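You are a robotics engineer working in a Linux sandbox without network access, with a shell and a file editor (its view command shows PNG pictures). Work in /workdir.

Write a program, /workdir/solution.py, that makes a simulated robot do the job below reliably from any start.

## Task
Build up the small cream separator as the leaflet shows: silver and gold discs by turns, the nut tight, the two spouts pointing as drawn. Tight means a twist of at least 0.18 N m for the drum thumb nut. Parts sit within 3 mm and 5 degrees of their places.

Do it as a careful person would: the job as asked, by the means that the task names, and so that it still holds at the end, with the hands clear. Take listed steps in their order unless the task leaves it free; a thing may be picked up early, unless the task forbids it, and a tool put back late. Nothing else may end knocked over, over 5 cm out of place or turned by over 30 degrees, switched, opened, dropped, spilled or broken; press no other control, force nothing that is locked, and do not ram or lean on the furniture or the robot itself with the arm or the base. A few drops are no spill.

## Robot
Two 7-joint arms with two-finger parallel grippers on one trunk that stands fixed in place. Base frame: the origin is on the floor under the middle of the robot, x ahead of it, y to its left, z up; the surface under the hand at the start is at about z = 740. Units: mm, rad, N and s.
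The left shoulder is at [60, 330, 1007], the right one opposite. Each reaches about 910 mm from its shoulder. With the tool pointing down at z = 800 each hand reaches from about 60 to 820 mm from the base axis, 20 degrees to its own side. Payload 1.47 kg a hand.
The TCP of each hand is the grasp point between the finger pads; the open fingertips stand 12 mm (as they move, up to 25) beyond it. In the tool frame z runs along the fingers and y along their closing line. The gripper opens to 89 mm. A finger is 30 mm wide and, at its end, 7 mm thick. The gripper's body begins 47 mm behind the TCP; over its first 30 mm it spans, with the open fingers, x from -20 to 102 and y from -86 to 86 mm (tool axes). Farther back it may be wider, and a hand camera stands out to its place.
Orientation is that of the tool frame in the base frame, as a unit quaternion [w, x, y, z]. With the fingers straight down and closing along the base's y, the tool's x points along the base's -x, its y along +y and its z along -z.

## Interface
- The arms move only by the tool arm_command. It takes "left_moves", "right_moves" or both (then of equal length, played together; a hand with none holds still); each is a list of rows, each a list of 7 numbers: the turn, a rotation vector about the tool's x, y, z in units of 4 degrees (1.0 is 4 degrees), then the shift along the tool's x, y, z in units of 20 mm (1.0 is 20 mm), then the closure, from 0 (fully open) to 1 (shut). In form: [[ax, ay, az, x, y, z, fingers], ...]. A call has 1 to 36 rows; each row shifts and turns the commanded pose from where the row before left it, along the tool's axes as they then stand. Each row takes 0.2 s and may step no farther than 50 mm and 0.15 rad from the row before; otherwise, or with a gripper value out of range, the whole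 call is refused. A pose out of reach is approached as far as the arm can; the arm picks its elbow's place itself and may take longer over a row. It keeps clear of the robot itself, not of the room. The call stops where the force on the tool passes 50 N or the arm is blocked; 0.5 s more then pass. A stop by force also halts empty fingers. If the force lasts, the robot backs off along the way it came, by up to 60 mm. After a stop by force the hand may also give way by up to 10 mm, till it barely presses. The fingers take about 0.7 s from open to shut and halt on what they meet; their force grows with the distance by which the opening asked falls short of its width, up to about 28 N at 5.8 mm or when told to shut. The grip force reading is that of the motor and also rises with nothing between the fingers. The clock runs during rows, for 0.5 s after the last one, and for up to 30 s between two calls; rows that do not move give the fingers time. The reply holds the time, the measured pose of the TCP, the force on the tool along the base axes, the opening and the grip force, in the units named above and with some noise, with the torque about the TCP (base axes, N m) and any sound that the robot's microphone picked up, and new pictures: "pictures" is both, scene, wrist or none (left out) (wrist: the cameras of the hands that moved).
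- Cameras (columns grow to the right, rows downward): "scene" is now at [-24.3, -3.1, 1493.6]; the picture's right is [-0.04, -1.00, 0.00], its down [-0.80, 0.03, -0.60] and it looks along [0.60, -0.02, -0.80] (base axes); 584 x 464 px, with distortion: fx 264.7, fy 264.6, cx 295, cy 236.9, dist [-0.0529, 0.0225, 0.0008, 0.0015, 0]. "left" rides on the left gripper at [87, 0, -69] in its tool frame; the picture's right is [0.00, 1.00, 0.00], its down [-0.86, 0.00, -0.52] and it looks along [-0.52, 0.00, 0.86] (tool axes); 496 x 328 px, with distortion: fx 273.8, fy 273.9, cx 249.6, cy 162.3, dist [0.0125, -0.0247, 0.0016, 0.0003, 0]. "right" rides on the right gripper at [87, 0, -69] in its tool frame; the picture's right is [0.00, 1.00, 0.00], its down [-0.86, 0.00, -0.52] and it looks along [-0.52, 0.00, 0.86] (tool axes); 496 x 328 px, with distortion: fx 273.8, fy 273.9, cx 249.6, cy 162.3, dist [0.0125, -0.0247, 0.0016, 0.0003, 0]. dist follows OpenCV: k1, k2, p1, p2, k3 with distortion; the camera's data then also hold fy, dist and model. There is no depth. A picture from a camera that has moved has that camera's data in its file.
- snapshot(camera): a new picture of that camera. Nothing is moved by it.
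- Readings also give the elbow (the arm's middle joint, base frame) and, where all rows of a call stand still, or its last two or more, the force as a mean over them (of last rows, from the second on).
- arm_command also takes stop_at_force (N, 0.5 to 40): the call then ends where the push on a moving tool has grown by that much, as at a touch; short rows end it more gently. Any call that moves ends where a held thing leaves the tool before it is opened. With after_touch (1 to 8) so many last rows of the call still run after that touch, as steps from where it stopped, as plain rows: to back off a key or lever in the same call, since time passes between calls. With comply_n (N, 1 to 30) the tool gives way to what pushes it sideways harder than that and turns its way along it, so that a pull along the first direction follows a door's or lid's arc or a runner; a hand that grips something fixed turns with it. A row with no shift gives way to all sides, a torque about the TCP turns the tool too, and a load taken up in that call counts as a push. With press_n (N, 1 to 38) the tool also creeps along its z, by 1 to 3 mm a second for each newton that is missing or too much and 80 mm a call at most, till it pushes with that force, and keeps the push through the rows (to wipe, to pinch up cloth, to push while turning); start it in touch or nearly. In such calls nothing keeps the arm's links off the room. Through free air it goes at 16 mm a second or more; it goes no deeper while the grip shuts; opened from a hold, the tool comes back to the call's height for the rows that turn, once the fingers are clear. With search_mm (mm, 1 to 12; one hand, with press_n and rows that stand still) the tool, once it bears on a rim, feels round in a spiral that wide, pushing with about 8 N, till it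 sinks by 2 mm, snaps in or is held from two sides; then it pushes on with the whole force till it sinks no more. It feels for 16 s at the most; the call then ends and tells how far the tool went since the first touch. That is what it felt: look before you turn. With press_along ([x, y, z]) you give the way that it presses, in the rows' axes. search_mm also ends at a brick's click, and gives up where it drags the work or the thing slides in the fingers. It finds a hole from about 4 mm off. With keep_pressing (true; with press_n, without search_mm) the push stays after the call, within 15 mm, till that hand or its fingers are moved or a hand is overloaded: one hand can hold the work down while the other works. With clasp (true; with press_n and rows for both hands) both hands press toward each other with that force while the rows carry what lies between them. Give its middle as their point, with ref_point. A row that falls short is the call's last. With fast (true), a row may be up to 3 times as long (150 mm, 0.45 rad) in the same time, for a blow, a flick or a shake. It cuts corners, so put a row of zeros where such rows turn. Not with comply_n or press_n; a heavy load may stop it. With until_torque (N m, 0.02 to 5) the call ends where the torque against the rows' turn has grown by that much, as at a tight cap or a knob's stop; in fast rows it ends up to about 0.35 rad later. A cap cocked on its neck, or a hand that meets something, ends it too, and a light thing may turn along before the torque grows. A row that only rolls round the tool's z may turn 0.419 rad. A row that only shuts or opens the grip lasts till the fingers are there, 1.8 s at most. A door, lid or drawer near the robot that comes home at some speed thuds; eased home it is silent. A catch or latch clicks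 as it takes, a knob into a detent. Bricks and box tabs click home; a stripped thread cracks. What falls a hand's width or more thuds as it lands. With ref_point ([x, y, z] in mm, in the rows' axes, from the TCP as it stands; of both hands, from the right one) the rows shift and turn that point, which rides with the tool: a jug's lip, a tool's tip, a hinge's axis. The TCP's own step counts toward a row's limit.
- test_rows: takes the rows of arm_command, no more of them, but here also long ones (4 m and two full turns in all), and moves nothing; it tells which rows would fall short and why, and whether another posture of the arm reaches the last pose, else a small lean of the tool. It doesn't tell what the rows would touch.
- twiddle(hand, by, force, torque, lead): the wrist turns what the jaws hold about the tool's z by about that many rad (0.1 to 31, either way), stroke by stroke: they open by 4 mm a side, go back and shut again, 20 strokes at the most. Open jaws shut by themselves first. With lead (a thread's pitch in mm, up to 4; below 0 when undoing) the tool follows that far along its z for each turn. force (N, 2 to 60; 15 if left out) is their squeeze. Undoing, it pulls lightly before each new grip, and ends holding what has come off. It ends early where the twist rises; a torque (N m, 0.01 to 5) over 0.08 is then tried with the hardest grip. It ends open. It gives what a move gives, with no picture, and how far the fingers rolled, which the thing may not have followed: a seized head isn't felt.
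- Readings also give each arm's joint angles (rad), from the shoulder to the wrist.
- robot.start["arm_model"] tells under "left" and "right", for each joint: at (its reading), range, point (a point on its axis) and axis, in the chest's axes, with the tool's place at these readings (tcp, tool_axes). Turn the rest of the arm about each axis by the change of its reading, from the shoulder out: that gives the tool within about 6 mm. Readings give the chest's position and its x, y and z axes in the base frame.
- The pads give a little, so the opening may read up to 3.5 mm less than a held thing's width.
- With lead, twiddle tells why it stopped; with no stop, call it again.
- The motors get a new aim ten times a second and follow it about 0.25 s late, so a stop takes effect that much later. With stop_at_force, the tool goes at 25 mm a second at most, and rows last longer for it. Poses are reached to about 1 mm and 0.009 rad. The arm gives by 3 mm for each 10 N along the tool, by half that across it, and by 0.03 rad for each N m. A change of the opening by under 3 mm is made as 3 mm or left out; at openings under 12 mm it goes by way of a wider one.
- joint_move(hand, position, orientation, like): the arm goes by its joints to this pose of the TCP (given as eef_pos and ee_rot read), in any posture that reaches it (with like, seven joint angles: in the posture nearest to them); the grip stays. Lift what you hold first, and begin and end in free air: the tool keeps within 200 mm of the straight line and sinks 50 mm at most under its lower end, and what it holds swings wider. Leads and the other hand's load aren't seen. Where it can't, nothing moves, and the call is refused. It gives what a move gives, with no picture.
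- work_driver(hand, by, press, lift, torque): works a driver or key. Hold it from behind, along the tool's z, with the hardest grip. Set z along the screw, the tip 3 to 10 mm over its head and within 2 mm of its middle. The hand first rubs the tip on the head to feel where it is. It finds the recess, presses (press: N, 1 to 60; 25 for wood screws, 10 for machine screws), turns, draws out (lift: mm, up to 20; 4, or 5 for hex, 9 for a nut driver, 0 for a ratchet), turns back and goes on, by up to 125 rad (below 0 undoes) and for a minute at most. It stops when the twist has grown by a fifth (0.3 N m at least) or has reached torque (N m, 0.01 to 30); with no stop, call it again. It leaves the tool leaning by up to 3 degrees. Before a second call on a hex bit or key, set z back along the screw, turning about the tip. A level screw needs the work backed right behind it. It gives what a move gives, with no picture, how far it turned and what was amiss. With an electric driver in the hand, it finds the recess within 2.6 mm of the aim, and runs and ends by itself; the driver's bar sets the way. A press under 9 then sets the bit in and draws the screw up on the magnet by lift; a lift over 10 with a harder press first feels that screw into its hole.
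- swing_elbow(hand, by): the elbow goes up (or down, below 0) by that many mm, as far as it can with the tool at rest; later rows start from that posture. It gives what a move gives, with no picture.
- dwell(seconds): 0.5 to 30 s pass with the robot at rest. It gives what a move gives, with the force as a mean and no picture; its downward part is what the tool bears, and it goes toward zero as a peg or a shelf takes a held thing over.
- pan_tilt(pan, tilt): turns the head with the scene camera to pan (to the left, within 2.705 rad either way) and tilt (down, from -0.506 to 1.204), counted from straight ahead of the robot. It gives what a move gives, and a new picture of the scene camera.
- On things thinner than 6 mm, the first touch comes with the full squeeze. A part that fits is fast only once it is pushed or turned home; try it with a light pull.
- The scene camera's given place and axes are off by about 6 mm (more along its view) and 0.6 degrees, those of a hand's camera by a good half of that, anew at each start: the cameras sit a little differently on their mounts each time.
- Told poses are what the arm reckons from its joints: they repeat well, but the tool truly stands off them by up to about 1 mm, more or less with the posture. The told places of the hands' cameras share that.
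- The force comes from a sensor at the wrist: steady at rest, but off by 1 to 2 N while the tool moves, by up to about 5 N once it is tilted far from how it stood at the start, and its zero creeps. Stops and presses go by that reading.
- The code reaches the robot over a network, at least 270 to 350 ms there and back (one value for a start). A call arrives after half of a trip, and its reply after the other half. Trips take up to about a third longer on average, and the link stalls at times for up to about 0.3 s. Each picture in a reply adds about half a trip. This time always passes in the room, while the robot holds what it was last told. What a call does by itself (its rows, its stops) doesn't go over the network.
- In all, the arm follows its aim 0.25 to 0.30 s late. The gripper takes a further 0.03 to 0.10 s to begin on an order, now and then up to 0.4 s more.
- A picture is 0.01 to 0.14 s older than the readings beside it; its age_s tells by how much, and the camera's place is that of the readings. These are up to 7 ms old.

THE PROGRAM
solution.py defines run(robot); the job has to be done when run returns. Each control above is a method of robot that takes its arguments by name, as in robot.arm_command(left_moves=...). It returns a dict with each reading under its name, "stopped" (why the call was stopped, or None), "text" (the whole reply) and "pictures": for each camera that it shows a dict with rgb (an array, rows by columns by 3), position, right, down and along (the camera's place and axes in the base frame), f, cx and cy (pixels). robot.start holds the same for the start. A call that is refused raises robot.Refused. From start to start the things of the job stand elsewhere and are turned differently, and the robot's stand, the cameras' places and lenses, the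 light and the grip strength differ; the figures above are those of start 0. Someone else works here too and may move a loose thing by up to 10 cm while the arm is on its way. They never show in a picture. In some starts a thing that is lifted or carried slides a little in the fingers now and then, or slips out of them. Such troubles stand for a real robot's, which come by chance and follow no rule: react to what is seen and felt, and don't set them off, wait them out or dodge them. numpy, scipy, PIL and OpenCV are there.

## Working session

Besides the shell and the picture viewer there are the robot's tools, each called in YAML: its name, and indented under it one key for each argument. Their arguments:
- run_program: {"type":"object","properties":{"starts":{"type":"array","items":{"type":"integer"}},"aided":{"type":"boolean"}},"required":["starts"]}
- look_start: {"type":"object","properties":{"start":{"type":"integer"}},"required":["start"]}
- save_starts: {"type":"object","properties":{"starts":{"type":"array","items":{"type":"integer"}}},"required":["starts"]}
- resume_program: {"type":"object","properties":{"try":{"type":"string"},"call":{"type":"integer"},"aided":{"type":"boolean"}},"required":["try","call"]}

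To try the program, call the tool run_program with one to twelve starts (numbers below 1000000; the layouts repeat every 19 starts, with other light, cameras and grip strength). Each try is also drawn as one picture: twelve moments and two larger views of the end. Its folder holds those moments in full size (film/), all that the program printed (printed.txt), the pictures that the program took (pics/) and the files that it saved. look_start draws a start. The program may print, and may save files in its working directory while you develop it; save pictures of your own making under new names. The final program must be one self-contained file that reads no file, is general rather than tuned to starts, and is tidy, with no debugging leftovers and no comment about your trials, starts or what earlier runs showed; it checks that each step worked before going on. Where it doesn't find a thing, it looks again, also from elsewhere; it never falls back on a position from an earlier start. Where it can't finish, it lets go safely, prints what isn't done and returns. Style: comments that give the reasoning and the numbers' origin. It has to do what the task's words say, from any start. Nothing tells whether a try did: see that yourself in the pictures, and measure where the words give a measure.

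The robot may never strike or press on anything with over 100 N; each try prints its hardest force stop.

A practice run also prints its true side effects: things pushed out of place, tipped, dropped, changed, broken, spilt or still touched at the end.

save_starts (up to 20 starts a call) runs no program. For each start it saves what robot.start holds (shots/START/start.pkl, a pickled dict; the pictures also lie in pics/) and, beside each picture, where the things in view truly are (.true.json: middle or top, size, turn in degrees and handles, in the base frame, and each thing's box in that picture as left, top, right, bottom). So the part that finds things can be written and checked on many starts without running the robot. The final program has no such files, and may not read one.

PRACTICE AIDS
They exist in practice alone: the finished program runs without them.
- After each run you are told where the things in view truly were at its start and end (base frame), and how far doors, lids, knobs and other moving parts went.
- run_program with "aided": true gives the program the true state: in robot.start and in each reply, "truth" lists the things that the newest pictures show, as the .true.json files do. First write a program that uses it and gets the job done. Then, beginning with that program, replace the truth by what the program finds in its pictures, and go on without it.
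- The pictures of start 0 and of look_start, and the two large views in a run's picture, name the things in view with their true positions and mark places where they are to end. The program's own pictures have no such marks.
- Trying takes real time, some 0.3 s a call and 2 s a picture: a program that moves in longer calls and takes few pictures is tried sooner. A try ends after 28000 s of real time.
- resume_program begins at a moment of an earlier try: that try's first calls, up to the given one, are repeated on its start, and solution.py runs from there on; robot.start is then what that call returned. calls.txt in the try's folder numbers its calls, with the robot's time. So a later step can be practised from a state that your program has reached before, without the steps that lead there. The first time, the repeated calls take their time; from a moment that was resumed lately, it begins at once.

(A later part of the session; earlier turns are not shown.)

run_program:
  starts: [88,89,90,91,92,93,94,95,96,97,98,99]

```text
start 88: the program ran to its end; ended at 925 s after 261 calls; force stops 0; side effects: none; picture: runs/041_start88/film.png
truly, at the start (base frame, mm): drum base middle [621.0, 2.0, 779.0], turned 51.0 degrees; cone disc middle [452.0, 216.0, 771.0], turned -89.0 degrees; cone disc middle [362.0, 302.0, 771.0], turned -89.0 degrees; cone disc middle [365.0, 126.0, 771.0], turned -89.0 degrees; cone disc middle [453.0, 128.0, 771.0], turned -89.0 degrees; cone disc middle [364.0, 214.0, 771.0], turned -89.0 degrees; top disc middle [450.0, 304.0, 775.0], turned -89.0 degrees; drum hood middle [433.0, -62.0, 770.0], turned 151.0 degrees; milk spout middle [405.0, -304.0, 759.0], turned 162.0 degrees; cream spout middle [580.0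, -308.0, 759.0], turned -90.0 degrees; float chamber middle [499.0, -514.0, 762.0], turned 107.0 degrees; float middle [711.0, -324.0, 752.0], turned 47.0 degrees; milk tank middle [654.0, 276.0, 794.0], turned 84.0 degrees; drum thumb nut middle [586.0, 127.0, 746.0], turned -172.0 degrees; separator stand crank middle [652.0, -100.0, 781.0], turned to 0.0 degrees (shut 0.0, open 360.0); peg board middle [408.0, 215.0, 760.0], turned -89.0 degrees
truly, at the end (base frame, mm): milk spout middle [528.0, -77.0, 863.0], turned 136.0 degrees; cream spout middle [527.0, -123.0, 893.0], turned -135.0 degrees; float chamber middle [551.0, -100.0, 926.0], turned 144.0 degrees; milk tank middle [550.0, -101.0, 995.0], turned 48.0 degrees
truly, parts that move: separator stand crank turns from 0 (shut) to 360 (open) degrees: 0 at the start, 0 to 0 on the way, 0 at the end
Trouble: the drum base is not where it was.
Trouble: the milk tank is not where it was.
The separator is built up.
calls 261 cpu 37.8

start 89: the program ran to its end; ended at 853 s after 242 calls; force stops 0; side effects: none; picture: runs/041_start89/film.png
truly, at the start (base frame, mm): drum base middle [413.0, -23.0, 779.0], turned 8.0 degrees; cone disc middle [408.0, 198.0, 771.0], turned -85.0 degrees; cone disc middle [312.0, 277.0, 771.0], turned -85.0 degrees; cone disc middle [329.0, 102.0, 771.0], turned -85.0 degrees; cone disc middle [417.0, 110.0, 771.0], turned -85.0 degrees; cone disc middle [321.0, 189.0, 771.0], turned -85.0 degrees; top disc middle [400.0, 285.0, 775.0], turned -85.0 degrees; drum hood middle [315.0, -121.0, 770.0], turned 82.0 degrees; milk spout middle [368.0, -289.0, 759.0], turned 116.0 degrees; cream spout middle [574.0, -265.0, 759.0], turned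 -9.0 degrees; float chamber middle [368.0, -519.0, 762.0], turned 112.0 degrees; float middle [579.0, -467.0, 752.0], turned 90.0 degrees; milk tank middle [757.0, 141.0, 794.0], turned 114.0 degrees; drum thumb nut middle [389.0, -106.0, 746.0], turned -157.0 degrees; peg board middle [365.0, 194.0, 760.0], turned -85.0 degrees; separator stand crank middle [602.0, -100.0, 781.0], turned to 0.0 degrees (shut 0.0, open 360.0)
truly, at the end (base frame, mm): milk spout middle [477.0, -76.0, 863.0], turned 135.0 degrees; cream spout middle [478.0, -123.0, 893.0], turned -134.0 degrees; float chamber middle [501.0, -100.0, 926.0], turned 163.0 degrees; milk tank middle [501.0, -101.0, 995.0], turned 85.0 degrees
truly, parts that move: separator stand crank turns from 0 (shut) to 360 (open) degrees: 0 at the start, 0 to 0 on the way, 0 at the end
The separator is built up.
calls 242 cpu 36.6

start 90: the program ran to its end; ended at 815 s after 238 calls; force stops 0; side effects: none; picture: runs/041_start90/film.png
truly, at the start (base frame, mm): drum base middle [496.0, -34.0, 779.0], turned -114.0 degrees; cone disc middle [560.0, 170.0, 771.0], turned -84.0 degrees; cone disc middle [464.0, 249.0, 771.0], turned -84.0 degrees; cone disc middle [482.0, 74.0, 771.0], turned -84.0 degrees; cone disc middle [570.0, 83.0, 771.0], turned -84.0 degrees; cone disc middle [473.0, 161.0, 771.0], turned -84.0 degrees; top disc middle [551.0, 258.0, 775.0], turned -84.0 degrees; drum hood middle [525.0, -190.0, 770.0], turned -3.0 degrees; milk spout middle [491.0, -368.0, 759.0], turned -93.0 degrees; cream spout middle [739.0, -304.0, 759.0], turned -103.0 degrees; float chamber middle [580.0, -559.0, 762.0], turned 172.0 degrees; float middle [602.0, -321.0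, 752.0], turned 84.0 degrees; milk tank middle [791.0, 104.0, 794.0], turned -129.0 degrees; drum thumb nut middle [628.0, -11.0, 746.0], turned 91.0 degrees; peg board middle [517.0, 166.0, 760.0], turned -84.0 degrees; separator stand crank middle [752.0, -150.0, 781.0], turned to 0.0 degrees (shut 0.0, open 360.0)
truly, at the end (base frame, mm): milk spout middle [628.0, -127.0, 863.0], turned 135.0 degrees; cream spout middle [627.0, -174.0, 893.0], turned -135.0 degrees; float chamber middle [650.0, -150.0, 926.0], turned -158.0 degrees; milk tank middle [650.0, -150.0, 995.0], turned -132.0 degrees
truly, parts that move: separator stand crank turns from 0 (shut) to 360 (open) degrees: 0 at the start, 0 to 0 on the way, 0 at the end
The separator is built up.
calls 238 cpu 34.7

start 91: the program ran to its end; ended at 832 s after 238 calls; force stops 0; side effects: none; picture: runs/041_start91/film.png
truly, at the start (base frame, mm): drum base middle [387.0, 71.0, 779.0], turned -6.0 degrees; cone disc middle [477.0, 270.0, 771.0], turned -94.0 degrees; cone disc middle [395.0, 364.0, 771.0], turned -94.0 degrees; cone disc middle [384.0, 188.0, 771.0], turned -94.0 degrees; cone disc middle [472.0, 183.0, 771.0], turned -94.0 degrees; cone disc middle [390.0, 276.0, 771.0], turned -94.0 degrees; top disc middle [483.0, 358.0, 775.0], turned -94.0 degrees; drum hood middle [420.0, -40.0, 770.0], turned -16.0 degrees; milk spout middle [448.0, -212.0, 759.0], turned -85.0 degrees; cream spout middle [634.0, -213.0, 759.0], turned -75.0 degrees; float chamber middle [500.0, -412.0, 762.0], turned 44.0 degrees; float middle [696.0, -393.0, 752.0], turned -65.0 degrees; milk tank middle [653.0, 187.0, 794.0], turned -32.0 degrees; drum thumb nut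 middle [470.0, 71.0, 746.0], turned 55.0 degrees; peg board middle [433.0, 273.0, 760.0], turned -94.0 degrees; separator stand crank middle [652.0, 0.0, 781.0], turned to 0.0 degrees (shut 0.0, open 360.0)
truly, at the end (base frame, mm): milk spout middle [527.0, 23.0, 863.0], turned 135.0 degrees; cream spout middle [527.0, -23.0, 893.0], turned -135.0 degrees; float chamber middle [550.0, 0.0, 926.0], turned 88.0 degrees; milk tank middle [551.0, -1.0, 995.0], turned -52.0 degrees; peg board middle [433.0, 273.0, 760.0], turned -94.0 degrees
truly, parts that move: separator stand crank turns from 0 (shut) to 360 (open) degrees: 0 at the start, 0 to 0 on the way, 0 at the end
The separator is built up.
calls 238 cpu 34.9

start 92: the program ran to its end; ended at 950 s after 280 calls; force stops 0; side effects: none; picture: runs/041_start92/film.png
truly, at the start (base frame, mm): drum base middle [378.0, 118.0, 779.0], turned 118.0 degrees; cone disc middle [458.0, 311.0, 771.0], turned -91.0 degrees; cone disc middle [372.0, 400.0, 771.0], turned -91.0 degrees; cone disc middle [369.0, 224.0, 771.0], turned -91.0 degrees; cone disc middle [457.0, 223.0, 771.0], turned -91.0 degrees; cone disc middle [370.0, 312.0, 771.0], turned -91.0 degrees; top disc middle [460.0, 399.0, 775.0], turned -91.0 degrees; drum hood middle [357.0, -44.0, 770.0], turned -29.0 degrees; milk spout middle [405.0, -220.0, 759.0], turned 159.0 degrees; cream spout middle [640.0, -218.0, 759.0], turned -100.0 degrees; float chamber middle [528.0, -427.0, 762.0], turned 27.0 degrees; float middle [664.0, -394.0, 752.0], turned -54.0 degrees; milk tank middle [642.0, 312.0, 794.0], turned 148.0 degrees; drum thumb nut middle [789.0, 63.0, 746.0], turned -122.0 degrees; peg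 board middle [414.0, 311.0, 760.0], turned -91.0 degrees; separator stand crank middle [652.0, 0.0, 781.0], turned to 0.0 degrees (shut 0.0, open 360.0)
truly, at the end (base frame, mm): milk spout middle [526.0, 24.0, 863.0], turned 135.0 degrees; cream spout middle [527.0, -24.0, 893.0], turned -136.0 degrees; float chamber middle [550.0, 0.0, 926.0], turned 71.0 degrees; milk tank middle [550.0, -1.0, 995.0], turned 115.0 degrees; peg board middle [414.0, 311.0, 760.0], turned -91.0 degrees
truly, parts that move: separator stand crank turns from 0 (shut) to 360 (open) degrees: 0 at the start, 0 to 0 on the way, 0 at the end
Trouble: the cream spout does not sit right.
The separator is built up.
calls 280 cpu 40.2

start 93: the program ran to its end; ended at 855 s after 239 calls; force stops 0; side effects: none; picture: runs/041_start93/film.png
truly, at the start (base frame, mm): drum base middle [453.0, -41.0, 779.0], turned -79.0 degrees; cone disc middle [514.0, 292.0, 771.0], turned -79.0 degrees; cone disc middle [411.0, 362.0, 771.0], turned -79.0 degrees; cone disc middle [444.0, 189.0, 771.0], turned -79.0 degrees; cone disc middle [531.0, 206.0, 771.0], turned -79.0 degrees; cone disc middle [427.0, 276.0, 771.0], turned -79.0 degrees; top disc middle [497.0, 379.0, 775.0], turned -79.0 degrees; drum hood middle [348.0, -90.0, 770.0], turned 147.0 degrees; milk spout middle [418.0, -333.0, 759.0], turned -97.0 degrees; cream spout middle [583.0, -279.0, 759.0], turned -72.0 degrees; float chamber middle [572.0, -570.0, 762.0], turned -16.0 degrees; float middle [716.0, -198.0, 752.0], turned 105.0 degrees; milk tank middle [712.0, 253.0, 794.0], turned -156.0 degrees; drum thumb nut middle [542.0, 54.0, 746.0], turned 15.0 degrees; separator stand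 crank middle [652.0, -50.0, 781.0], turned to 0.0 degrees (shut 0.0, open 360.0); peg board middle [471.0, 284.0, 760.0], turned -79.0 degrees
truly, at the end (base frame, mm): milk spout middle [527.0, -27.0, 863.0], turned 135.0 degrees; cream spout middle [528.0, -74.0, 893.0], turned -134.0 degrees; float chamber middle [551.0, -50.0, 926.0], turned 27.0 degrees; milk tank middle [551.0, -50.0, 995.0], turned 173.0 degrees; peg board middle [471.0, 284.0, 760.0], turned -79.0 degrees
truly, parts that move: separator stand crank turns from 0 (shut) to 360 (open) degrees: 0 at the start, 0 to 0 on the way, 0 at the end
The separator is built up.
calls 239 cpu 35.1

start 94: the program ran to its end; ended at 888 s after 252 calls; force stops 0; side effects: none; picture: runs/041_start94/film.png
truly, at the start (base frame, mm): drum base middle [478.0, -17.0, 779.0], turned -67.0 degrees; cone disc middle [550.0, 186.0, 771.0], turned -99.0 degrees; cone disc middle [477.0, 287.0, 771.0], turned -99.0 degrees; cone disc middle [449.0, 114.0, 771.0], turned -99.0 degrees; cone disc middle [536.0, 99.0, 771.0], turned -99.0 degrees; cone disc middle [463.0, 201.0, 771.0], turned -99.0 degrees; top disc middle [564.0, 273.0, 775.0], turned -99.0 degrees; drum hood middle [473.0, -121.0, 770.0], turned -109.0 degrees; milk spout middle [439.0, -311.0, 759.0], turned 79.0 degrees; cream spout middle [625.0, -300.0, 759.0], turned 58.0 degrees; float chamber middle [594.0, -580.0, 762.0], turned 86.0 degrees; float middle [465.0, -468.0, 752.0], turned 144.0 degrees; milk tank middle [792.0, 110.0, 794.0], turned 26.0 degrees; drum thumb nut middle [591.0, 13.0, 746.0], turned -115.0 degrees; peg board middle [507.0, 193.0, 760.0], turned -99.0 degrees; separator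 stand crank middle [702.0, -100.0, 781.0], turned to 0.0 degrees (shut 0.0, open 360.0)
truly, at the end (base frame, mm): milk spout middle [577.0, -76.0, 863.0], turned 135.0 degrees; cream spout middle [576.0, -122.0, 893.0], turned -135.0 degrees; float chamber middle [600.0, -100.0, 926.0], turned 123.0 degrees; milk tank middle [600.0, -101.0, 995.0], turned 4.0 degrees
truly, parts that move: separator stand crank turns from 0 (shut) to 360 (open) degrees: 0 at the start, 0 to 0 on the way, 0 at the end
Trouble: the drum base is not where it was.
The separator is built up.
calls 252 cpu 37.4

start 95: the program ran to its end; ended at 815 s after 230 calls; force stops 0; side effects: none; picture: runs/041_start95/film.png
truly, at the start (base frame, mm): drum base middle [410.0, 112.0, 779.0], turned 74.0 degrees; cone disc middle [485.0, 314.0, 771.0], turned -110.0 degrees; cone disc middle [431.0, 426.0, 771.0], turned -110.0 degrees; cone disc middle [372.0, 261.0, 771.0], turned -110.0 degrees; cone disc middle [455.0, 231.0, 771.0], turned -110.0 degrees; cone disc middle [402.0, 343.0, 771.0], turned -110.0 degrees; top disc middle [514.0, 396.0, 775.0], turned -110.0 degrees; drum hood middle [409.0, -40.0, 770.0], turned -78.0 degrees; milk spout middle [408.0, -219.0, 759.0], turned -87.0 degrees; cream spout middle [589.0, -114.0, 760.0], turned 176.0 degrees; float chamber middle [492.0, -398.0, 762.0], turned -10.0 degrees; float middle [641.0, -352.0, 752.0], turned 78.0 degrees; milk tank middle [798.0, 233.0, 794.0], turned 46.0 degrees; drum thumb nut middle [525.0, 149.0, 746.0], turned -61.0 degrees; peg board middle [443.0, 328.0, 760.0], turned -110.0 degrees; separator stand crank middle [652.0, 0.0, 781.0], turned to 0.0 degrees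 (shut 0.0, open 360.0)
truly, at the end (base frame, mm): milk spout middle [526.0, 23.0, 863.0], turned 135.0 degrees; cream spout middle [527.0, -22.0, 893.0], turned -135.0 degrees; float chamber middle [550.0, 0.0, 926.0], turned 31.0 degrees; milk tank middle [551.0, 0.0, 995.0], turned 19.0 degrees; peg board middle [443.0, 328.0, 760.0], turned -110.0 degrees
truly, parts that move: separator stand crank turns from 0 (shut) to 360 (open) degrees: 0 at the start, 0 to 0 on the way, 0 at the end
The separator is built up.
calls 230 cpu 34.5

start 96: the program ran to its end; ended at 892 s after 250 calls; force stops 0; side effects: none; picture: runs/041_start96/film.png
truly, at the start (base frame, mm): drum base middle [636.0, -55.0, 779.0], turned 158.0 degrees; cone disc middle [413.0, 195.0, 771.0], turned -96.0 degrees; cone disc middle [335.0, 292.0, 771.0], turned -96.0 degrees; cone disc middle [316.0, 117.0, 771.0], turned -96.0 degrees; cone disc middle [403.0, 107.0, 771.0], turned -96.0 degrees; cone disc middle [325.0, 204.0, 771.0], turned -96.0 degrees; top disc middle [422.0, 282.0, 775.0], turned -96.0 degrees; drum hood middle [362.0, -87.0, 770.0], turned -31.0 degrees; milk spout middle [354.0, -312.0, 759.0], turned 140.0 degrees; cream spout middle [572.0, -277.0, 759.0], turned 118.0 degrees; float chamber middle [372.0, -524.0, 762.0], turned -131.0 degrees; float middle [615.0, -474.0, 752.0], turned -20.0 degrees; milk tank middle [659.0, 218.0, 794.0], turned -96.0 degrees; drum thumb nut middle [537.0, 39.0, 746.0], turned -44.0 degrees; separator stand crank middle [602.0, -100.0, 781.0], turned to 0.0 degrees (shut 0.0, open 360.0); peg board middle [369.0, 199.0, 760.0], turned -96.0 degrees
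truly, at the end (base frame, mm): milk spout middle [478.0, -76.0, 863.0], turned 134.0 degrees; cream spout middle [478.0, -124.0, 893.0], turned -135.0 degrees; float chamber middle [501.0, -100.0, 926.0], turned -72.0 degrees; milk tank middle [501.0, -100.0, 995.0], turned -100.0 degrees
truly, parts that move: separator stand crank turns from 0 (shut) to 360 (open) degrees: 0 at the start, 0 to 0 on the way, -0 at the end
Trouble: the milk tank is not where it was.
The separator is built up.
calls 250 cpu 37.1

start 97: the program ran to its end; ended at 892 s after 252 calls; force stops 0; side effects: none; picture: runs/041_start97/film.png
truly, at the start (base frame, mm): drum base middle [429.0, -51.0, 779.0], turned -92.0 degrees; cone disc middle [526.0, 154.0, 771.0], turned -90.0 degrees; cone disc middle [438.0, 241.0, 771.0], turned -90.0 degrees; cone disc middle [438.0, 65.0, 771.0], turned -90.0 degrees; cone disc middle [526.0, 66.0, 771.0], turned -90.0 degrees; cone disc middle [438.0, 153.0, 771.0], turned -90.0 degrees; top disc middle [526.0, 242.0, 775.0], turned -90.0 degrees; drum hood middle [724.0, -17.0, 770.0], turned 121.0 degrees; milk spout middle [447.0, -206.0, 759.0], turned 80.0 degrees; cream spout middle [711.0, -259.0, 759.0], turned -93.0 degrees; float chamber middle [488.0, -602.0, 762.0], turned 23.0 degrees; float middle [671.0, -399.0, 752.0], turned -160.0 degrees; milk tank middle [806.0, 225.0, 794.0], turned -151.0 degrees; drum thumb nut middle [641.0, 65.0, 746.0], turned 158.0 degrees; peg board middle [482.0, 153.0, 760.0], turned -90.0 degrees; separator stand crank middle [702.0, -150.0, 781.0], turned to 0.0 degrees (shut 0.0, open 360.0)
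truly, at the end (base frame, mm): milk spout middle [577.0, -127.0, 863.0], turned 135.0 degrees; cream spout middle [578.0, -173.0, 893.0], turned -135.0 degrees; float chamber middle [601.0, -150.0, 926.0], turned 64.0 degrees; milk tank middle [600.0, -150.0, 995.0], turned -179.0 degrees
truly, parts that move: separator stand crank turns from 0 (shut) to 360 (open) degrees: 0 at the start, 0 to 0 on the way, 0 at the end
Trouble: the right hand stopped short (stopped in row 5 (right hand): the held thing left the tool; the commanded pose is now the measured one).
The separator is built up.
calls 252 cpu 70.3

start 98: the program ran to its end; ended at 859 s after 242 calls; force stops 0; side effects: none; picture: runs/041_start98/film.png
truly, at the start (base frame, mm): drum base middle [524.0, -147.0, 779.0], turned -25.0 degrees; cone disc middle [581.0, 196.0, 771.0], turned -87.0 degrees; cone disc middle [488.0, 279.0, 771.0], turned -87.0 degrees; cone disc middle [497.0, 103.0, 771.0], turned -87.0 degrees; cone disc middle [585.0, 108.0, 771.0], turned -87.0 degrees; cone disc middle [493.0, 191.0, 771.0], turned -87.0 degrees; top disc middle [576.0, 283.0, 775.0], turned -87.0 degrees; drum hood middle [486.0, -253.0, 770.0], turned 71.0 degrees; milk spout middle [511.0, -396.0, 759.0], turned -180.0 degrees; cream spout middle [730.0, -329.0, 759.0], turned -160.0 degrees; float chamber middle [489.0, -544.0, 762.0], turned 171.0 degrees; float middle [784.0, -461.0, 752.0], turned -84.0 degrees; milk tank middle [908.0, 171.0, 794.0], turned 68.0 degrees; drum thumb nut middle [546.0, -26.0, 746.0], turned -127.0 degrees; peg board middle [537.0, 193.0, 760.0], turned -87.0 degrees; separator stand crank middle [752.0, -100.0, 781.0], turned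 to 0.0 degrees (shut 0.0, open 360.0)
truly, at the end (base frame, mm): milk spout middle [629.0, -76.0, 863.0], turned 135.0 degrees; cream spout middle [627.0, -123.0, 893.0], turned -135.0 degrees; float chamber middle [650.0, -99.0, 926.0], turned -143.0 degrees; milk tank middle [649.0, -100.0, 995.0], turned 72.0 degrees
truly, parts that move: separator stand crank turns from 0 (shut) to 360 (open) degrees: 0 at the start, 0 to 0 on the way, 0 at the end
Trouble: the drum base is not where it was.
The separator is built up.
calls 242 cpu 35.6

start 99: the program ran to its end; ended at 880 s after 254 calls; force stops 0; side effects: none; picture: runs/041_start99/film.png
truly, at the start (base frame, mm): drum base middle [722.0, 67.0, 779.0], turned 114.0 degrees; cone disc middle [477.0, 66.0, 771.0], turned -89.0 degrees; cone disc middle [388.0, 153.0, 771.0], turned -89.0 degrees; cone disc middle [390.0, -23.0, 771.0], turned -89.0 degrees; cone disc middle [478.0, -22.0, 771.0], turned -89.0 degrees; cone disc middle [389.0, 65.0, 771.0], turned -89.0 degrees; top disc middle [476.0, 154.0, 775.0], turned -89.0 degrees; drum hood middle [447.0, -172.0, 770.0], turned 50.0 degrees; milk spout middle [404.0, -370.0, 759.0], turned -89.0 degrees; cream spout middle [632.0, -340.0, 759.0], turned 18.0 degrees; float chamber middle [427.0, -589.0, 762.0], turned 78.0 degrees; float middle [653.0, -488.0, 752.0], turned -1.0 degrees; milk tank middle [689.0, 247.0, 794.0], turned -167.0 degrees; drum thumb nut middle [767.0, -48.0, 746.0], turned -103.0 degrees; separator stand crank middle [652.0, -150.0, 781.0], turned to 0.0 degrees (shut 0.0, open 360.0); peg board middle [433.0, 66.0, 760.0], turned -89.0 degrees
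truly, at the end (base frame, mm): milk spout middle [528.0, -127.0, 863.0], turned 135.0 degrees; cream spout middle [527.0, -173.0, 893.0], turned -135.0 degrees; float chamber middle [551.0, -150.0, 926.0], turned 125.0 degrees; milk tank middle [551.0, -150.0, 995.0], turned 156.0 degrees
truly, parts that move: separator stand crank turns from 0 (shut) to 360 (open) degrees: 0 at the start, 0 to 0 on the way, 0 at the end
The separator is built up.
calls 254 cpu 38.0
```

```bash
cd /workdir/dev; cat build.sh; ./build.sh final=1; wc ../solution.py; awk 'length>120' ../solution.py | wc -l; grep -n "dbg\|TAG" ../solution.py; python3 -m pyflakes ../solution.py 2>&1 | head
```

```text
#!/bin/sh
cd /workdir/dev; python3 build.py "$@"
  2196  14925 118340 ../solution.py
0
python3.13: No module named pyflakes
```

```bash
cd /workdir; sed -n 1,560p solution.py
```

```text
"""Builds up the small cream separator as its leaflet shows.

The head camera finds the stand and the leaflet. Each hand's camera is then
calibrated on the stand, and finds the parts by fitting their circular edges.
Each part is looked at before it is taken, while it is held and once it is in
place. A part that was moved or has slipped is searched for and taken anew.

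Lengths are in mm and angles in degrees, in the base frame, unless told otherwise.
"""
from itertools import product

import cv2
import numpy as np
from scipy import ndimage
from scipy.spatial.transform import Rotation

# The height of the work surface, as the task gives it.
TABLE = 740.0
UP = np.array([0.0, 0.0, 1.0])


class Trouble(Exception):
    """A step did not work."""


def wrap(angle, period=360.0):
    return (angle + period / 2) % period - period / 2


def toward(angle):
    """The level unit vector at this compass angle (degrees from +x to +y)."""
    angle = np.radians(angle)
    return np.stack([np.cos(angle), np.sin(angle), 0 * angle], -1)


def turned(points, angles):
    """These points turned about the vertical by each of the angles: one row of points for each."""
    x, y, z = np.asarray(points, float).T[..., None]
    return x * toward(angles)[:, None] + y * toward(angles + 90)[:, None] + z * UP


def bearing(vector):
    return np.degrees(np.arctan2(vector[..., 1], vector[..., 0]))


def unit(vector):
    return vector / np.maximum(np.linalg.norm(vector, axis=-1, keepdims=True), 1e-9)


def tool_axes(pose):
    """Tool axes as columns, for poses (x, y, z, heading, lean, roll).

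    At zero angles the fingers point down and the camera side faces +x. A lean
    swings the fingers toward the camera side, about their closing line, so the
    pads stay upright; the heading then turns all of it about the vertical.
    """
    angles = np.asarray(pose, float)[..., 3:] * [1, -1, 1]
    return Rotation.from_euler("ZYX", angles, degrees=True).as_matrix() * [1, -1, -1]


def pose_of(point, axes, near):
    """The pose with these tool axes, its heading within half a turn of `near`."""
    heading, lean, roll = Rotation.from_matrix(axes * [1, -1, -1]).as_euler("ZYX", degrees=True)
    return np.r_[point, near + wrap(heading - near), -lean, roll]


def raised(pose, by):
    return pose + [0, 0, by, 0, 0, 0]


def finger_reach(gap):
    """How far the fingertips stand beyond the TCP: they swing on 52 mm links."""
    return np.sqrt(52.0 ** 2 - (gap / 2 - 10) ** 2) - 26.7


class Shape:
    """A turned part: its section, and the circles where it shows a crisp edge.

    All are in (radius, height over the foot), measured in close pictures. The
    `lower` circles show well only from close by or from the side, and those
    `under` it only from below.
    """

    CELL = 0.5

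    def __init__(self, sections, circles, lower=(), under=()):
        corners = np.concatenate(sections)
        self.radius, self.height = corners.max(0)
        # The wide parts stand on one another's rims, the others are inside them.
        self.wide = self.radius > 50
        self.circles, self.lower, self.under = list(circles), list(lower), list(under)
        self.solid = np.zeros((int(self.height / self.CELL) + 3, int(self.radius / self.CELL) + 3), np.uint8)
        for section in sections:
            cv2.fillPoly(self.solid, [np.round(np.array(section) / self.CELL).astype(np.int32)], 1)
        self.hull = turned(np.insert(corners, 1, 0, axis=1), np.arange(0, 360, 15.0)).reshape(-1, 3)
        # Cylinders (radius, top) that cover the part; steps of up to 4 mm in height stand in for a cone.
        columns = np.nonzero(self.solid.any(0))[0][::-1]
        tops = np.array([np.nonzero(self.solid[:, column:].any(1))[0][-1] * self.CELL for column in columns])
        last = np.nonzero(np.diff(np.r_[tops // 4, -1]))[0]
        self.steps = np.c_[columns[np.r_[0, last[:-1] + 1]] * self.CELL, tops[last]]

    def contains(self, local):
        row = np.round(local[..., 2] / self.CELL).astype(int)
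        column = np.round(np.hypot(local[..., 0], local[..., 1]) / self.CELL).astype(int)
        rows, columns = self.solid.shape
        return (row >= 0) & (self.solid[np.clip(row, 0, rows - 1), np.minimum(column, columns - 1)] > 0)

    def outline(self, eye, spacing):
        """Points about `spacing` mm apart on the circles that show from this eye, their tangents and circle numbers."""
        circles = self.circles + (self.lower if np.linalg.norm(eye) < 165 or unit(eye)[2] < 0.55 else [])
        points, tangents, numbers = [], [], []
        for number, (radius, height) in enumerate(circles + (self.under if eye[2] < 0 else [])):
            count = int(np.clip(2 * np.pi * radius / spacing, 16, 120))
            angles = (np.arange(count) + 0.5) * 360.0 / count
            points.append(radius * toward(angles) + height * UP)
            tangents.append(toward(angles + 90))
            numbers.append(np.full(count, number))
        return np.concatenate(points), np.concatenate(tangents), np.concatenate(numbers)

    def skin(self):
        """Points spread over the faces that look up."""
        radii = np.linspace(0, self.radius - 1.5, 12)[2:]
        columns = self.solid[:, np.round(radii / self.CELL).astype(int)]
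        tops = (columns * np.arange(len(columns))[:, None]).max(0) * self.CELL
        points = radii[:, None, None] * toward(np.arange(0, 360, 15.0)) + tops[:, None, None] * UP
        return points[columns.any(0)].reshape(-1, 3)


def ring(inner, outer, low, high):
    return [(inner, low), (outer, low), (outer, high), (inner, high)]


def spout(bore):
    return Shape([ring(53.3, 56.6, 8, 38), ring(bore, 53.3, 0, 9), ring(bore, bore + 3.1, 0, 20)],
                 [(56.6, 38), (53.3, 38), (bore + 3.1, 20), (bore, 20)], [(56.6, 8), (bore, 0)])


DISC = Shape([[(7.5, 15), (12.5, 15), (27, 0), (28, 0), (28, 1.5), (13, 16.5), (7.5, 16.5)]],
             [(28, 1.5), (13, 16.5), (7.5, 16.5)], under=[(13, 11.5), (8, 13)])
SHAPES = {
    "stand": Shape([ring(53.8, 57.8, 88, 112),
                    [(0, 0), (44, 0), (36, 25), (36, 60), (57.8, 78), (57.8, 90), (0, 90)],
                    ring(0, 14.8, 88, 95), ring(0, 4.5, 93, 105)],
                   [(57.8, 112), (53.8, 112), (14.8, 95)]),
    "tank": Shape([[(0, 0), (53.3, 0), (57, 11), (82.2, 40), (82.2, 94.5), (79.2, 94.5), (79.2, 41), (54, 13), (0, 13)],
                   ring(0, 5.5, 10, 86), ring(0, 11.9, 86, 106)],
                  [(82.2, 94.5), (79.6, 94.5), (11.9, 105.8)], [(53.3, 0)]),
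    "milk": spout(37.4),
    "cream": spout(31.5),
    "chamber": Shape([ring(53.3, 56.6, 8, 45), ring(4.7, 53.3, 0, 19), ring(27.7, 30.8, 19, 27)],
                     [(56.6, 45), (53.3, 45), (30.8, 27), (27.7, 27), (4.7, 19)], [(56.6, 8), (4.7, 0)]),
    "hood": Shape([[(31, 0), (33.8, 0), (33.8, 31.5), (16, 49), (16, 59.5), (7.5, 59.5), (7.5, 50), (31, 30)]],
                  [(33.8, 31.5), (16, 59.5), (7.5, 59.5)], [(33.8, 0), (31, 0), (16, 49)]),
    "base": Shape([[(0, 0), (33.8, 0), (33.8, 7), (24, 7.4), (13, 19), (13, 21), (7, 21), (7, 67),
                    (6, 68.5), (6, 77), (5.1, 77.8), (0, 77.8)]],
                  [(33.8, 7), (24, 7.4), (13, 21), (5.1, 77.8)], [(33.8, 0)]),
    "top": Shape([[(7.5, 15), (12.5, 15), (27.3, 0), (28.3, 0), (28.3, 1.5), (13, 17), (11.2, 17),
                   (11.2, 26.8), (7.5, 26.8)]],
                 [(28.3, 1.5), (11.2, 26.8), (7.5, 26.8)], under=[(13, 11.5), (8, 13)]),
    "silver": DISC,
    "gold": DISC,
    "float": Shape([ring(0, 25, 0, 8.4), ring(0, 6.5, 8.4, 22.4)], [(24.8, 8.4), (6.5, 22.4)], [(25, 0.5)]),
    "nut": Shape([ring(6, 13.1, 0, 13)], [(13.1, 13), (6, 13)], [(13.1, 0), (6, 0)]),
}
NAMES = {"base": "drum base", "silver": "silver disc", "gold": "gold disc", "top": "top disc", "hood": "drum hood",
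         "nut": "thumb nut", "milk": "milk spout", "cream": "cream spout", "chamber": "float chamber",
         "float": "float", "tank": "milk tank"}

# Hue (degrees), least saturation and least brightness of the coloured parts; the others are grey or white.
TINTS = {"stand": (-15, 16, 0.3, 0.15), "cream": (28, 65, 0.42, 0.15), "gold": (31, 65, 0.45, 0.25),
         "nut": (24, 68, 0.3, 0.2), "top": (200, 240, 0.25, 0.15), "float": (10, 28, 0.52, 0.55),
         "chamber": (90, 170, 0.19, 0.15), "mat": (65, 175, 0.11, 0.1)}


def tinted(kind, rgb):
    """Which pixels have the colour of this kind of part, or of the mat."""
    hue, saturation, value = np.moveaxis(cv2.cvtColor(rgb / np.float32(255), cv2.COLOR_RGB2HSV), -1, 0)
    if kind not in TINTS:
        return (saturation < 0.36) & (value > 0.2) & ~(tinted("mat", rgb) & (value < 0.56))
    low, high, vivid, bright = TINTS[kind]
    return ((hue - low) % 360 < high - low) & (saturation > vivid) & (value > bright)


class Body:
    """A part at a place: the middle of its foot, its axes and, where it matters, its turn.

    Glare and blur make a part look up to 0.3 mm larger or smaller. That is its
    swell, which would otherwise be taken for a change of distance.
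    """

    def __init__(self, kind, foot, axes=np.eye(3), yaw=None, swell=0.0):
        self.kind, self.shape = kind, SHAPES[kind]
        self.foot, self.axes, self.yaw, self.swell = np.array(foot, float), axes, yaw, swell
        self.merit = 0.0

    def shifted(self, step, pivot=0.0):
        """Moved by step[:3], and tipped by step[3:5] (rad, own x and y) about its axis point `pivot` mm up."""
        axes = self.axes @ Rotation.from_rotvec([step[3], step[4], 0]).as_matrix()
        return Body(self.kind, self.at(pivot) + step[:3] - pivot * axes[:, 2], axes, self.yaw, self.swell)

    def at(self, height):
        return self.foot + height * self.axes[:, 2]

    def middle(self):
        return self.at(self.shape.height / 2)

    def lowest(self):
        return self.world(self.shape.hull)[:, 2].min()

    def world(self, local):
        return local @ self.axes.T + self.foot

    def tip_angle(self):
        return np.degrees(np.arccos(np.clip(self.axes[2, 2], -1, 1)))

    def hides(self, points, eye):
        """Which points lie behind this part. The first 2 mm are spared for its own edges."""
        local, way = (points - self.foot) @ self.axes, unit(eye - points) @ self.axes
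        way[abs(way) < 1e-6] = 1e-6
        reach = self.shape.radius
        ends = (np.array([[-reach, -reach, 0], [reach, reach, self.shape.height]])[:, None] - local) / way
        enter, leave = np.maximum(ends.min(0).max(1), 2.0), ends.max(0).min(1)
        hidden = leave > enter
        if hidden.any():
            steps = enter[hidden, None] + np.arange(0, (leave - enter).max(), 1.5)
            hidden[hidden] = self.shape.contains(local[hidden, None] + way[hidden, None] * steps[..., None]).any(1)
        return hidden


class View:
    """A picture with its camera. `mount` corrects the told camera: shift and turn in its own axes."""

    def __init__(self, picture, mount=np.zeros(6), tool=None, gap=None):
        self.picture, self.tool, self.gap = picture, tool, gap
        self.rgb = np.asarray(picture["rgb"], np.float32)
        self.focal = np.array([picture["f"], picture.get("fy", picture["f"])])
        self.centre = np.array([picture["cx"], picture["cy"]])
        self.dist = np.array(picture.get("dist", np.zeros(5)), float)
        left, _, right = np.linalg.svd(np.array([picture["right"], picture["down"], picture["along"]], float))
        self.told = left @ right
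        self.remount(mount)
        self.clear, self.edge_field = self.finger_free(), None

    def remount(self, mount):
        self.eye = np.array(self.picture["position"], float) + mount[:3] @ self.told
        self.axes = Rotation.from_rotvec(mount[3:]).as_matrix().T @ self.told

    def project(self, points):
        local = (points - self.eye) @ self.axes.T
        flat = np.clip(local[..., :2] / np.maximum(local[..., 2:], 1.0), -1.6, 1.6)
        x, y = flat[..., 0], flat[..., 1]
        k1, k2, p1, p2, k3 = self.dist
        r2 = x * x + y * y
        gain = 1 + r2 * (k1 + r2 * (k2 + r2 * k3))
        bent = np.stack([x * gain + 2 * p1 * x * y + p2 * (r2 + 2 * x * x),
                         y * gain + p1 * (r2 + 2 * y * y) + 2 * p2 * x * y], -1)
        return bent * self.focal + self.centre

    def on_level(self, pixels, height):
        """Where the rays through these pixels meet the level plane at this height."""
        flat = ((np.asarray(pixels, float) - self.centre) / self.focal).reshape(-1, 1, 2)
        flat = cv2.undistortPoints(flat, np.eye(3), self.dist).reshape(-1, 2)
        rays = np.c_[flat, np.ones(len(flat))] @ self.axes
        return self.eye + rays * ((height - self.eye[2]) / np.minimum(rays[:, 2], -1e-3))[:, None]

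    def finger_free(self):
        """The pixels that neither the picture's border nor the hand's own fingers spoil."""
        clear = np.zeros(self.rgb.shape[:2], np.uint8)
        clear[3:-3, 3:-3] = 1
        if self.tool is not None:
            tip, axes = finger_reach(self.gap), tool_axes(self.tool)
            # Pad, back plate and link, each as (half width, inner y, outer y, from z, to z) and 1 mm oversize.
            for wide, inner, outer, low, high in ((16, -1, 8, 1, -40), (11, 0, 14, -9, -40), (16, -2, 20, -36, -62)):
                for side in (-1, 1):
                    box = np.array([(x, side * (self.gap / 2 + y), tip + z)
                                    for x in (-wide, wide) for y in (inner, outer) for z in (low, high)])
                    corners = np.round(self.project(box @ axes.T + self.tool[:3])).astype(np.int32)
                    cv2.fillConvexPoly(clear, cv2.convexHull(corners), 0)
        return clear

    def sample(self, image, pixels, method=cv2.INTER_LINEAR):
        """The image's values at a two-dimensional array of pixel places; zero outside it."""
        return cv2.remap(image, pixels.astype(np.float32), None, method)

    def shows(self, points, blockers=()):
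        seen = self.sample(self.clear, self.project(points)[None], cv2.INTER_NEAREST)[0] > 0
        for body in blockers:
            if seen.any():
                seen[seen] = ~body.hides(points[seen], self.eye)
        return seen

    def normals(self, points, tangents):
        along = unit(self.project(points + 0.1 * tangents) - self.project(points))
        return np.stack([along[..., 1], -along[..., 0]], -1)

    def edges(self, points, tangents, window):
        """The colour edge within `window` pixels across each curve point: place, normal, strength."""
        pixels, normals = self.project(points), self.normals(points, tangents)
        offsets = np.arange(-window - 1.5, window + 1.51, 0.25)
        strip = self.sample(self.rgb, pixels[:, None] + normals[:, None] * offsets[:, None], cv2.INTER_CUBIC)
        slope = 4 * np.linalg.norm(ndimage.gaussian_filter1d(strip, 2, axis=1, order=1, mode="nearest"), axis=2)
        before, here, after = slope[:, :-2], slope[:, 1:-1], slope[:, 2:]
        # A near weak edge beats a far strong one, as most parts have edges a few pixels apart.
        merit = np.where((here > before) & (here >= after) & (abs(offsets[1:-1]) <= window),
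                         np.sqrt(here) * np.exp(-(offsets[1:-1] / window) ** 2), 0)
        pick = np.arange(len(points)), merit.argmax(1)
        bend = np.minimum(before[pick] - 2 * here[pick] + after[pick], -1e-6)
        offset = offsets[1:-1][pick[1]] + 0.125 * np.clip((before[pick] - after[pick]) / bend, -2, 2)
        return pixels + normals * offset[:, None], normals, np.where(merit[pick] > 0, here[pick], 0)

    def alignment(self, points, tangents, shifts=np.zeros((1, 3))):
        """For each shift of these curve points: 1 on a strong edge that runs their way, -1 across one."""
        if self.edge_field is None:
            self.edge_field = edge_field(self.rgb)
        x, y = self.normals(points, tangents).T
        found = self.sample(self.edge_field, self.project(points + shifts[:, None]))
        return found[..., 0] * (x * x - y * y) + found[..., 1] * 2 * x * y

    def scale(self, point):
        """Millimetres per pixel at this point."""
        return np.linalg.norm(point - self.eye) / self.focal[0]


def edge_field(rgb, blur=0.8):
    """Doubling the angle makes light-to-dark and dark-to-light edges alike; 4 levels a pixel count half."""
    smooth = cv2.GaussianBlur(rgb, (0, 0), blur)
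    across, down = cv2.Sobel(smooth, -1, 1, 0, scale=1 / 8), cv2.Sobel(smooth, -1, 0, 1, scale=1 / 8)
    xx, yy, xy = (product @ np.ones(3, np.float32) for product in (across * across, down * down, across * down))
    size = np.sqrt(xx + yy)
    return np.dstack([xx - yy, 2 * xy]) / ((size + 4.0) * (size + 1e-3))[..., None]


FIXED = 1e-4
STANDING = (2, 2, 0.5, FIXED, FIXED, 0.3)
TIPPED = (2, 2, 1, 0.04, 0.04, 0.1)


def solve(misses, values, spread, scale):
    """Two rounds of robust Gauss-Newton; `spread` is how far each value is expected to be from zero."""
    for _ in range(2):
        miss = misses(values)
        slopes = np.stack([misses(values + 1e-3 * probe) - miss for probe in np.diag(spread)], 1) * 1e3
        weights = 1 / (1 + (miss / scale) ** 2)
        normal = slopes.T @ (slopes * weights[:, None]) + np.eye(len(values))
        values = values - spread * np.linalg.solve(normal, slopes.T @ (miss * weights) + values / spread)
    return values


def visible_outline(view, body, blockers=()):
    """The outline points that this view shows (own axes), their tangents, circles and share of the whole."""
    spacing = 3 * view.scale(body.at(body.shape.height))
    points, tangents, numbers = body.shape.outline((view.eye - body.foot) @ body.axes, spacing)
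    seen = view.shows(body.world(points), [body, *blockers])
    points = points + body.swell * np.cross(tangents, UP)
    return points[seen], tangents[seen], numbers[seen], seen.sum() / (numbers < len(body.shape.circles)).sum()


def grid(reach, step):
    """Level shifts within `reach` mm."""
    line = np.arange(-np.ceil(reach / step), np.ceil(reach / step) + 1) * step
    shifts = np.stack(np.meshgrid(line, line, [0.0]), -1).reshape(-1, 3)
    return shifts[np.linalg.norm(shifts, axis=1) <= reach + step / 2]


def match(view, body, blockers=()):
    """The share of the visible outline that lies within 0.8 pixels of an edge running its way."""
    points, tangents, numbers, share = visible_outline(view, body, blockers)
    if share < 0.15:
        return 0.0
    points, tangents = body.world(points), tangents @ body.axes.T
    found, normals, strength = view.edges(points, tangents, 1.5)
    hit = ((strength > 3) & (abs(((found - view.project(points)) * normals).sum(1)) < 0.8)
           & (view.alignment(points, tangents)[0] > 0.15))
    counts = np.bincount(numbers)
    weights = np.minimum(counts, 12)
    return float((np.bincount(numbers, hit) / np.maximum(counts, 1) * weights).sum() / weights.sum())


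def sighted(view, body, window, blockers=()):
    """The visible outline points, their outward directions, the edges found near them and their weighted normals."""
    points, tangents, _, _ = visible_outline(view, body, blockers)
    if len(points) < 12:
        return None
    found, normals, strength = view.edges(body.world(points), tangents @ body.axes.T, window)
    return points, np.cross(tangents, UP), found, normals * (strength / (strength + 6))[:, None]


def fit(views, body, spread, blockers=(), pivot=0.0, windows=(2.0, 1.4, 1.2)):
    """Refine a body's place on the pictures' edges. `spread`: the doubt in x, y, z, both tips (rad) and swell."""
    def placed(step):
        moved = body.shifted(step, pivot)
        moved.swell += step[5]
        return moved

    step = np.zeros(6)
    for window in windows:
        sights = [(view, *sight) for view in views if (sight := sighted(view, placed(step), window, blockers))]

        def misses(trial, swell=step[5]):
            moved = placed(trial)
            return np.concatenate([((view.project(moved.world(points + (trial[5] - swell) * outward)) - found)
                                    * normals).sum(1) for view, points, outward, found, normals in sights])

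        if sights:
            step = solve(misses, step, np.array(spread), window / 4)
    return placed(step)


def locate(view, body, shifts, spread, blockers=(), tries=3, pivot=0.0):
    """Try these shifts of a body, refine the best few that lie well apart, and keep the one that matches best."""
    points, tangents, _, _ = visible_outline(view, body, blockers)
    best = body.shifted(np.zeros(5))
    if len(points) < 12:
        return best
    thinned = slice(None, None, 1 + len(points) // 160)
    votes = view.alignment(body.world(points[thinned]), tangents[thinned] @ body.axes.T, shifts).mean(1)
    for _ in range(tries):
        shift = shifts[votes.argmax()]
        found = fit([view], body.shifted(np.r_[shift, 0, 0]), spread, blockers, pivot=pivot)
        found.merit = match(view, found, blockers)
        best = max(best, found, key=lambda one: one.merit)
        votes[np.linalg.norm(shifts - shift, axis=1) < 2.5] = -1
        if best.merit > 0.85 or votes.max() < 0:
            break
    return best


def calibrate(views, stand):
    """The camera's true seat on the hand, and the stand's place, from several views of the stand.

    The seat is off by some 4 mm and 0.4 degrees. Each view may also be off by
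    0.3 mm of its own, because the tool stands a little off its told pose.
    """
    guesses = []
    for view in views:
        depths = np.arange(-12, 12.1, 2)[:, None, None] * unit(stand.at(105) - view.eye)
        guesses.append(locate(view, stand, (grid(14, 1.2) + depths).reshape(-1, 3), (2, 2, 2, FIXED, FIXED, FIXED)))
    spread = np.r_[[4.0] * 3, [0.007] * 3, 30, 30, 1.0, [0.3] * 3 * len(views)]
    values = np.zeros(len(spread))

    def placed(trial):
        for view in views:
            view.remount(trial[:6])
        return [stand.shifted(np.r_[trial[6:9] + own, 0, 0]) for own in trial[9:].reshape(-1, 3)]

    for scale in (5.0, 1.0, 0.4, 0.4):
        sights = [sighted(view, guess, 1.5) for view, guess in zip(views, guesses)]
        if None in sights:
            break

        def misses(trial):
            return np.concatenate([((view.project(body.world(points)) - found) * normals).sum(1)
                                   for view, body, (points, _, found, normals) in zip(views, placed(trial), sights)])

        values = solve(misses, values, spread, scale)
        guesses = placed(values)
    quality = min(match(view, guess) for view, guess in zip(views, guesses))
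    return values[:6], stand.shifted(np.r_[values[6:9], 0, 0]), quality


def colouring(view, body, blockers=()):
    """The share of the body's visible faces that has its colour."""
    points = body.world(body.shape.skin())
    if body.kind == "nut" and body.tip_angle() > 45:
        # Polished brass shows its colour only where it faces up.
        points = body.world(turned([(13.1, 0, 4), (13.1, 0, 9)], np.arange(0, 360, 4.0)).reshape(-1, 3))
        points = points[points[:, 2] > points[:, 2].max() - 5]
    points = points[view.shows(points, [body, *blockers] if body.tip_angle() < 20 else blockers)]
    if len(points) < 15:
        return 0.0
    return float(tinted(body.kind, view.sample(view.rgb, view.project(points)[None])).mean())


class Plan:
    """A picture redrawn as a plan of a level plane, where every level circle is round."""

    def __init__(self, view, low, high):
        self.view = view
        self.cell = max(1.3 * view.scale(np.r_[np.clip(view.eye[:2], low, high), TABLE]), 1.2)
        self.places = np.stack(np.meshgrid(*(np.arange(a, b, self.cell) for a, b in zip(low, high))), -1)
        self.levels, self.rings = {}, {}

    def level(self, height):
        """Colours and edge directions on the plane at this height, to the nearest 2 mm."""
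        height = 2 * round(height / 2)
        if height not in self.levels:
            pixels = self.view.project(np.dstack([self.places, np.full(self.places.shape[:2], height)]))
            rgb = self.view.sample(self.view.rgb, pixels)
            clear = self.view.sample(self.view.clear, pixels, cv2.INTER_NEAREST)[..., None]
            self.levels[height] = rgb * clear, edge_field(rgb, 0.6) * clear
        return self.levels[height]

    def offsets(self, radius):
        line = np.arange(-int(radius / self.cell) - 2, int(radius / self.cell) + 3) * self.cell
        x, y = np.meshgrid(line.astype(np.float32), line.astype(np.float32))
        return np.hypot(x, y), np.arctan2(y, x)

    @staticmethod
    def gather(image, kernel):
        return cv2.filter2D(np.ascontiguousarray(image, np.float32), -1, kernel, borderType=cv2.BORDER_CONSTANT)

    def ring_votes(self, radius, height):
        """For each place, how much of a circle round it lies on edges that run its way."""
        if (radius, height) not in self.rings:
            distance, angle = self.offsets(radius)
            band = np.maximum(1 - abs(distance - radius) / self.cell, 0)
            field = self.level(height)[1] / band.sum()
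            self.rings[radius, height] = (self.gather(field[..., 0], band * np.cos(2 * angle))
                                          + self.gather(field[..., 1], band * np.sin(2 * angle)))
        return self.rings[radius, height]

    def candidates(self, kind, floor, count):
        """The likeliest places for a part of this kind that stands at the height `floor`."""
        shape = SHAPES[kind]
        radius, height = shape.circles[0]
        distance = self.offsets(radius)[0]
        band = ((distance < radius) & (distance > 0.6 * radius)).astype(np.float32)
        colour = self.gather(tinted(kind, self.level(floor + height)[0]), band / band.sum())
        if colour.max() < 0.25:
            return []
        votes = np.mean([self.ring_votes(radius, floor + height) for radius, height in shape.circles], 0)
        votes = votes * np.minimum(colour, 0.6)
        peaks = (votes == ndimage.maximum_filter(votes, int(16 / self.cell) + 1)) & (votes > 0.1)
        order = np.argsort(-votes[peaks])[:count]
        return [Body(kind, np.r_[place, floor]) for place in self.places[peaks][order]]


# The heights of the peg board, of a disc that rests on its peg's shoulder, and of the floor of the stand's cup.
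BOARD, PEG_SHOULDER, CUP = TABLE + 12, TABLE + 22, TABLE + 90
ON_PEGS = ("silver", "gold", "top")
# The leaflet's steps, each with the height over the table at which the part's foot comes to rest.
STEPS = [("base", 95.0), ("silver", 105.5), ("gold", 110.3), ("silver", 115.0), ("gold", 119.8), ("silver", 124.5),
         ("top", 129.3), ("hood", 103.0), ("nut", 163.0), ("milk", 104.0), ("cream", 134.0), ("chamber", 164.0),
         ("float", 183.0), ("tank", 201.0)]
# The leaflet's top view draws the spouts at these angles from the crank.
TROUGHS = {"milk": 135.0, "cream": -135.0}
PERIODS = {"base": 90.0, "milk": 360.0, "cream": 360.0}


def detect(view, kinds, low=(150, -850), high=(1100, 650)):
    """The upright parts of these kinds that a picture shows in an area, each with its merit."""
    rows, columns = view.clear.shape
    corners = view.on_level([(0, 0), (columns, 0), (0, rows), (columns, rows)], TABLE)[:, :2]
    low, high = np.maximum(low, corners.min(0) - 40), np.minimum(high, corners.max(0) + 40)
    if (high - low).min() < 20:
        return []
    plan, found = Plan(view, low, high), []
    for kind in kinds:
        for floor in (PEG_SHOULDER, TABLE) if kind in ON_PEGS else (TABLE,):
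            for guess in plan.candidates(kind, floor, 5 if kind in ON_PEGS + ("nut",) else 2):
                wide = guess.shape.wide
                body = locate(view, guess, grid(9 if wide else 2, 1.0), STANDING, tries=1 + 2 * wide)
                body.merit *= min(1.0, colouring(view, body) / 0.75) * min(1.0, 0.5 + visible_outline(view, body)[3])
                if body.merit > 0.4:
                    body.swell = 0.0
                    found.append(body)
    return found


def attitudes(count):
```

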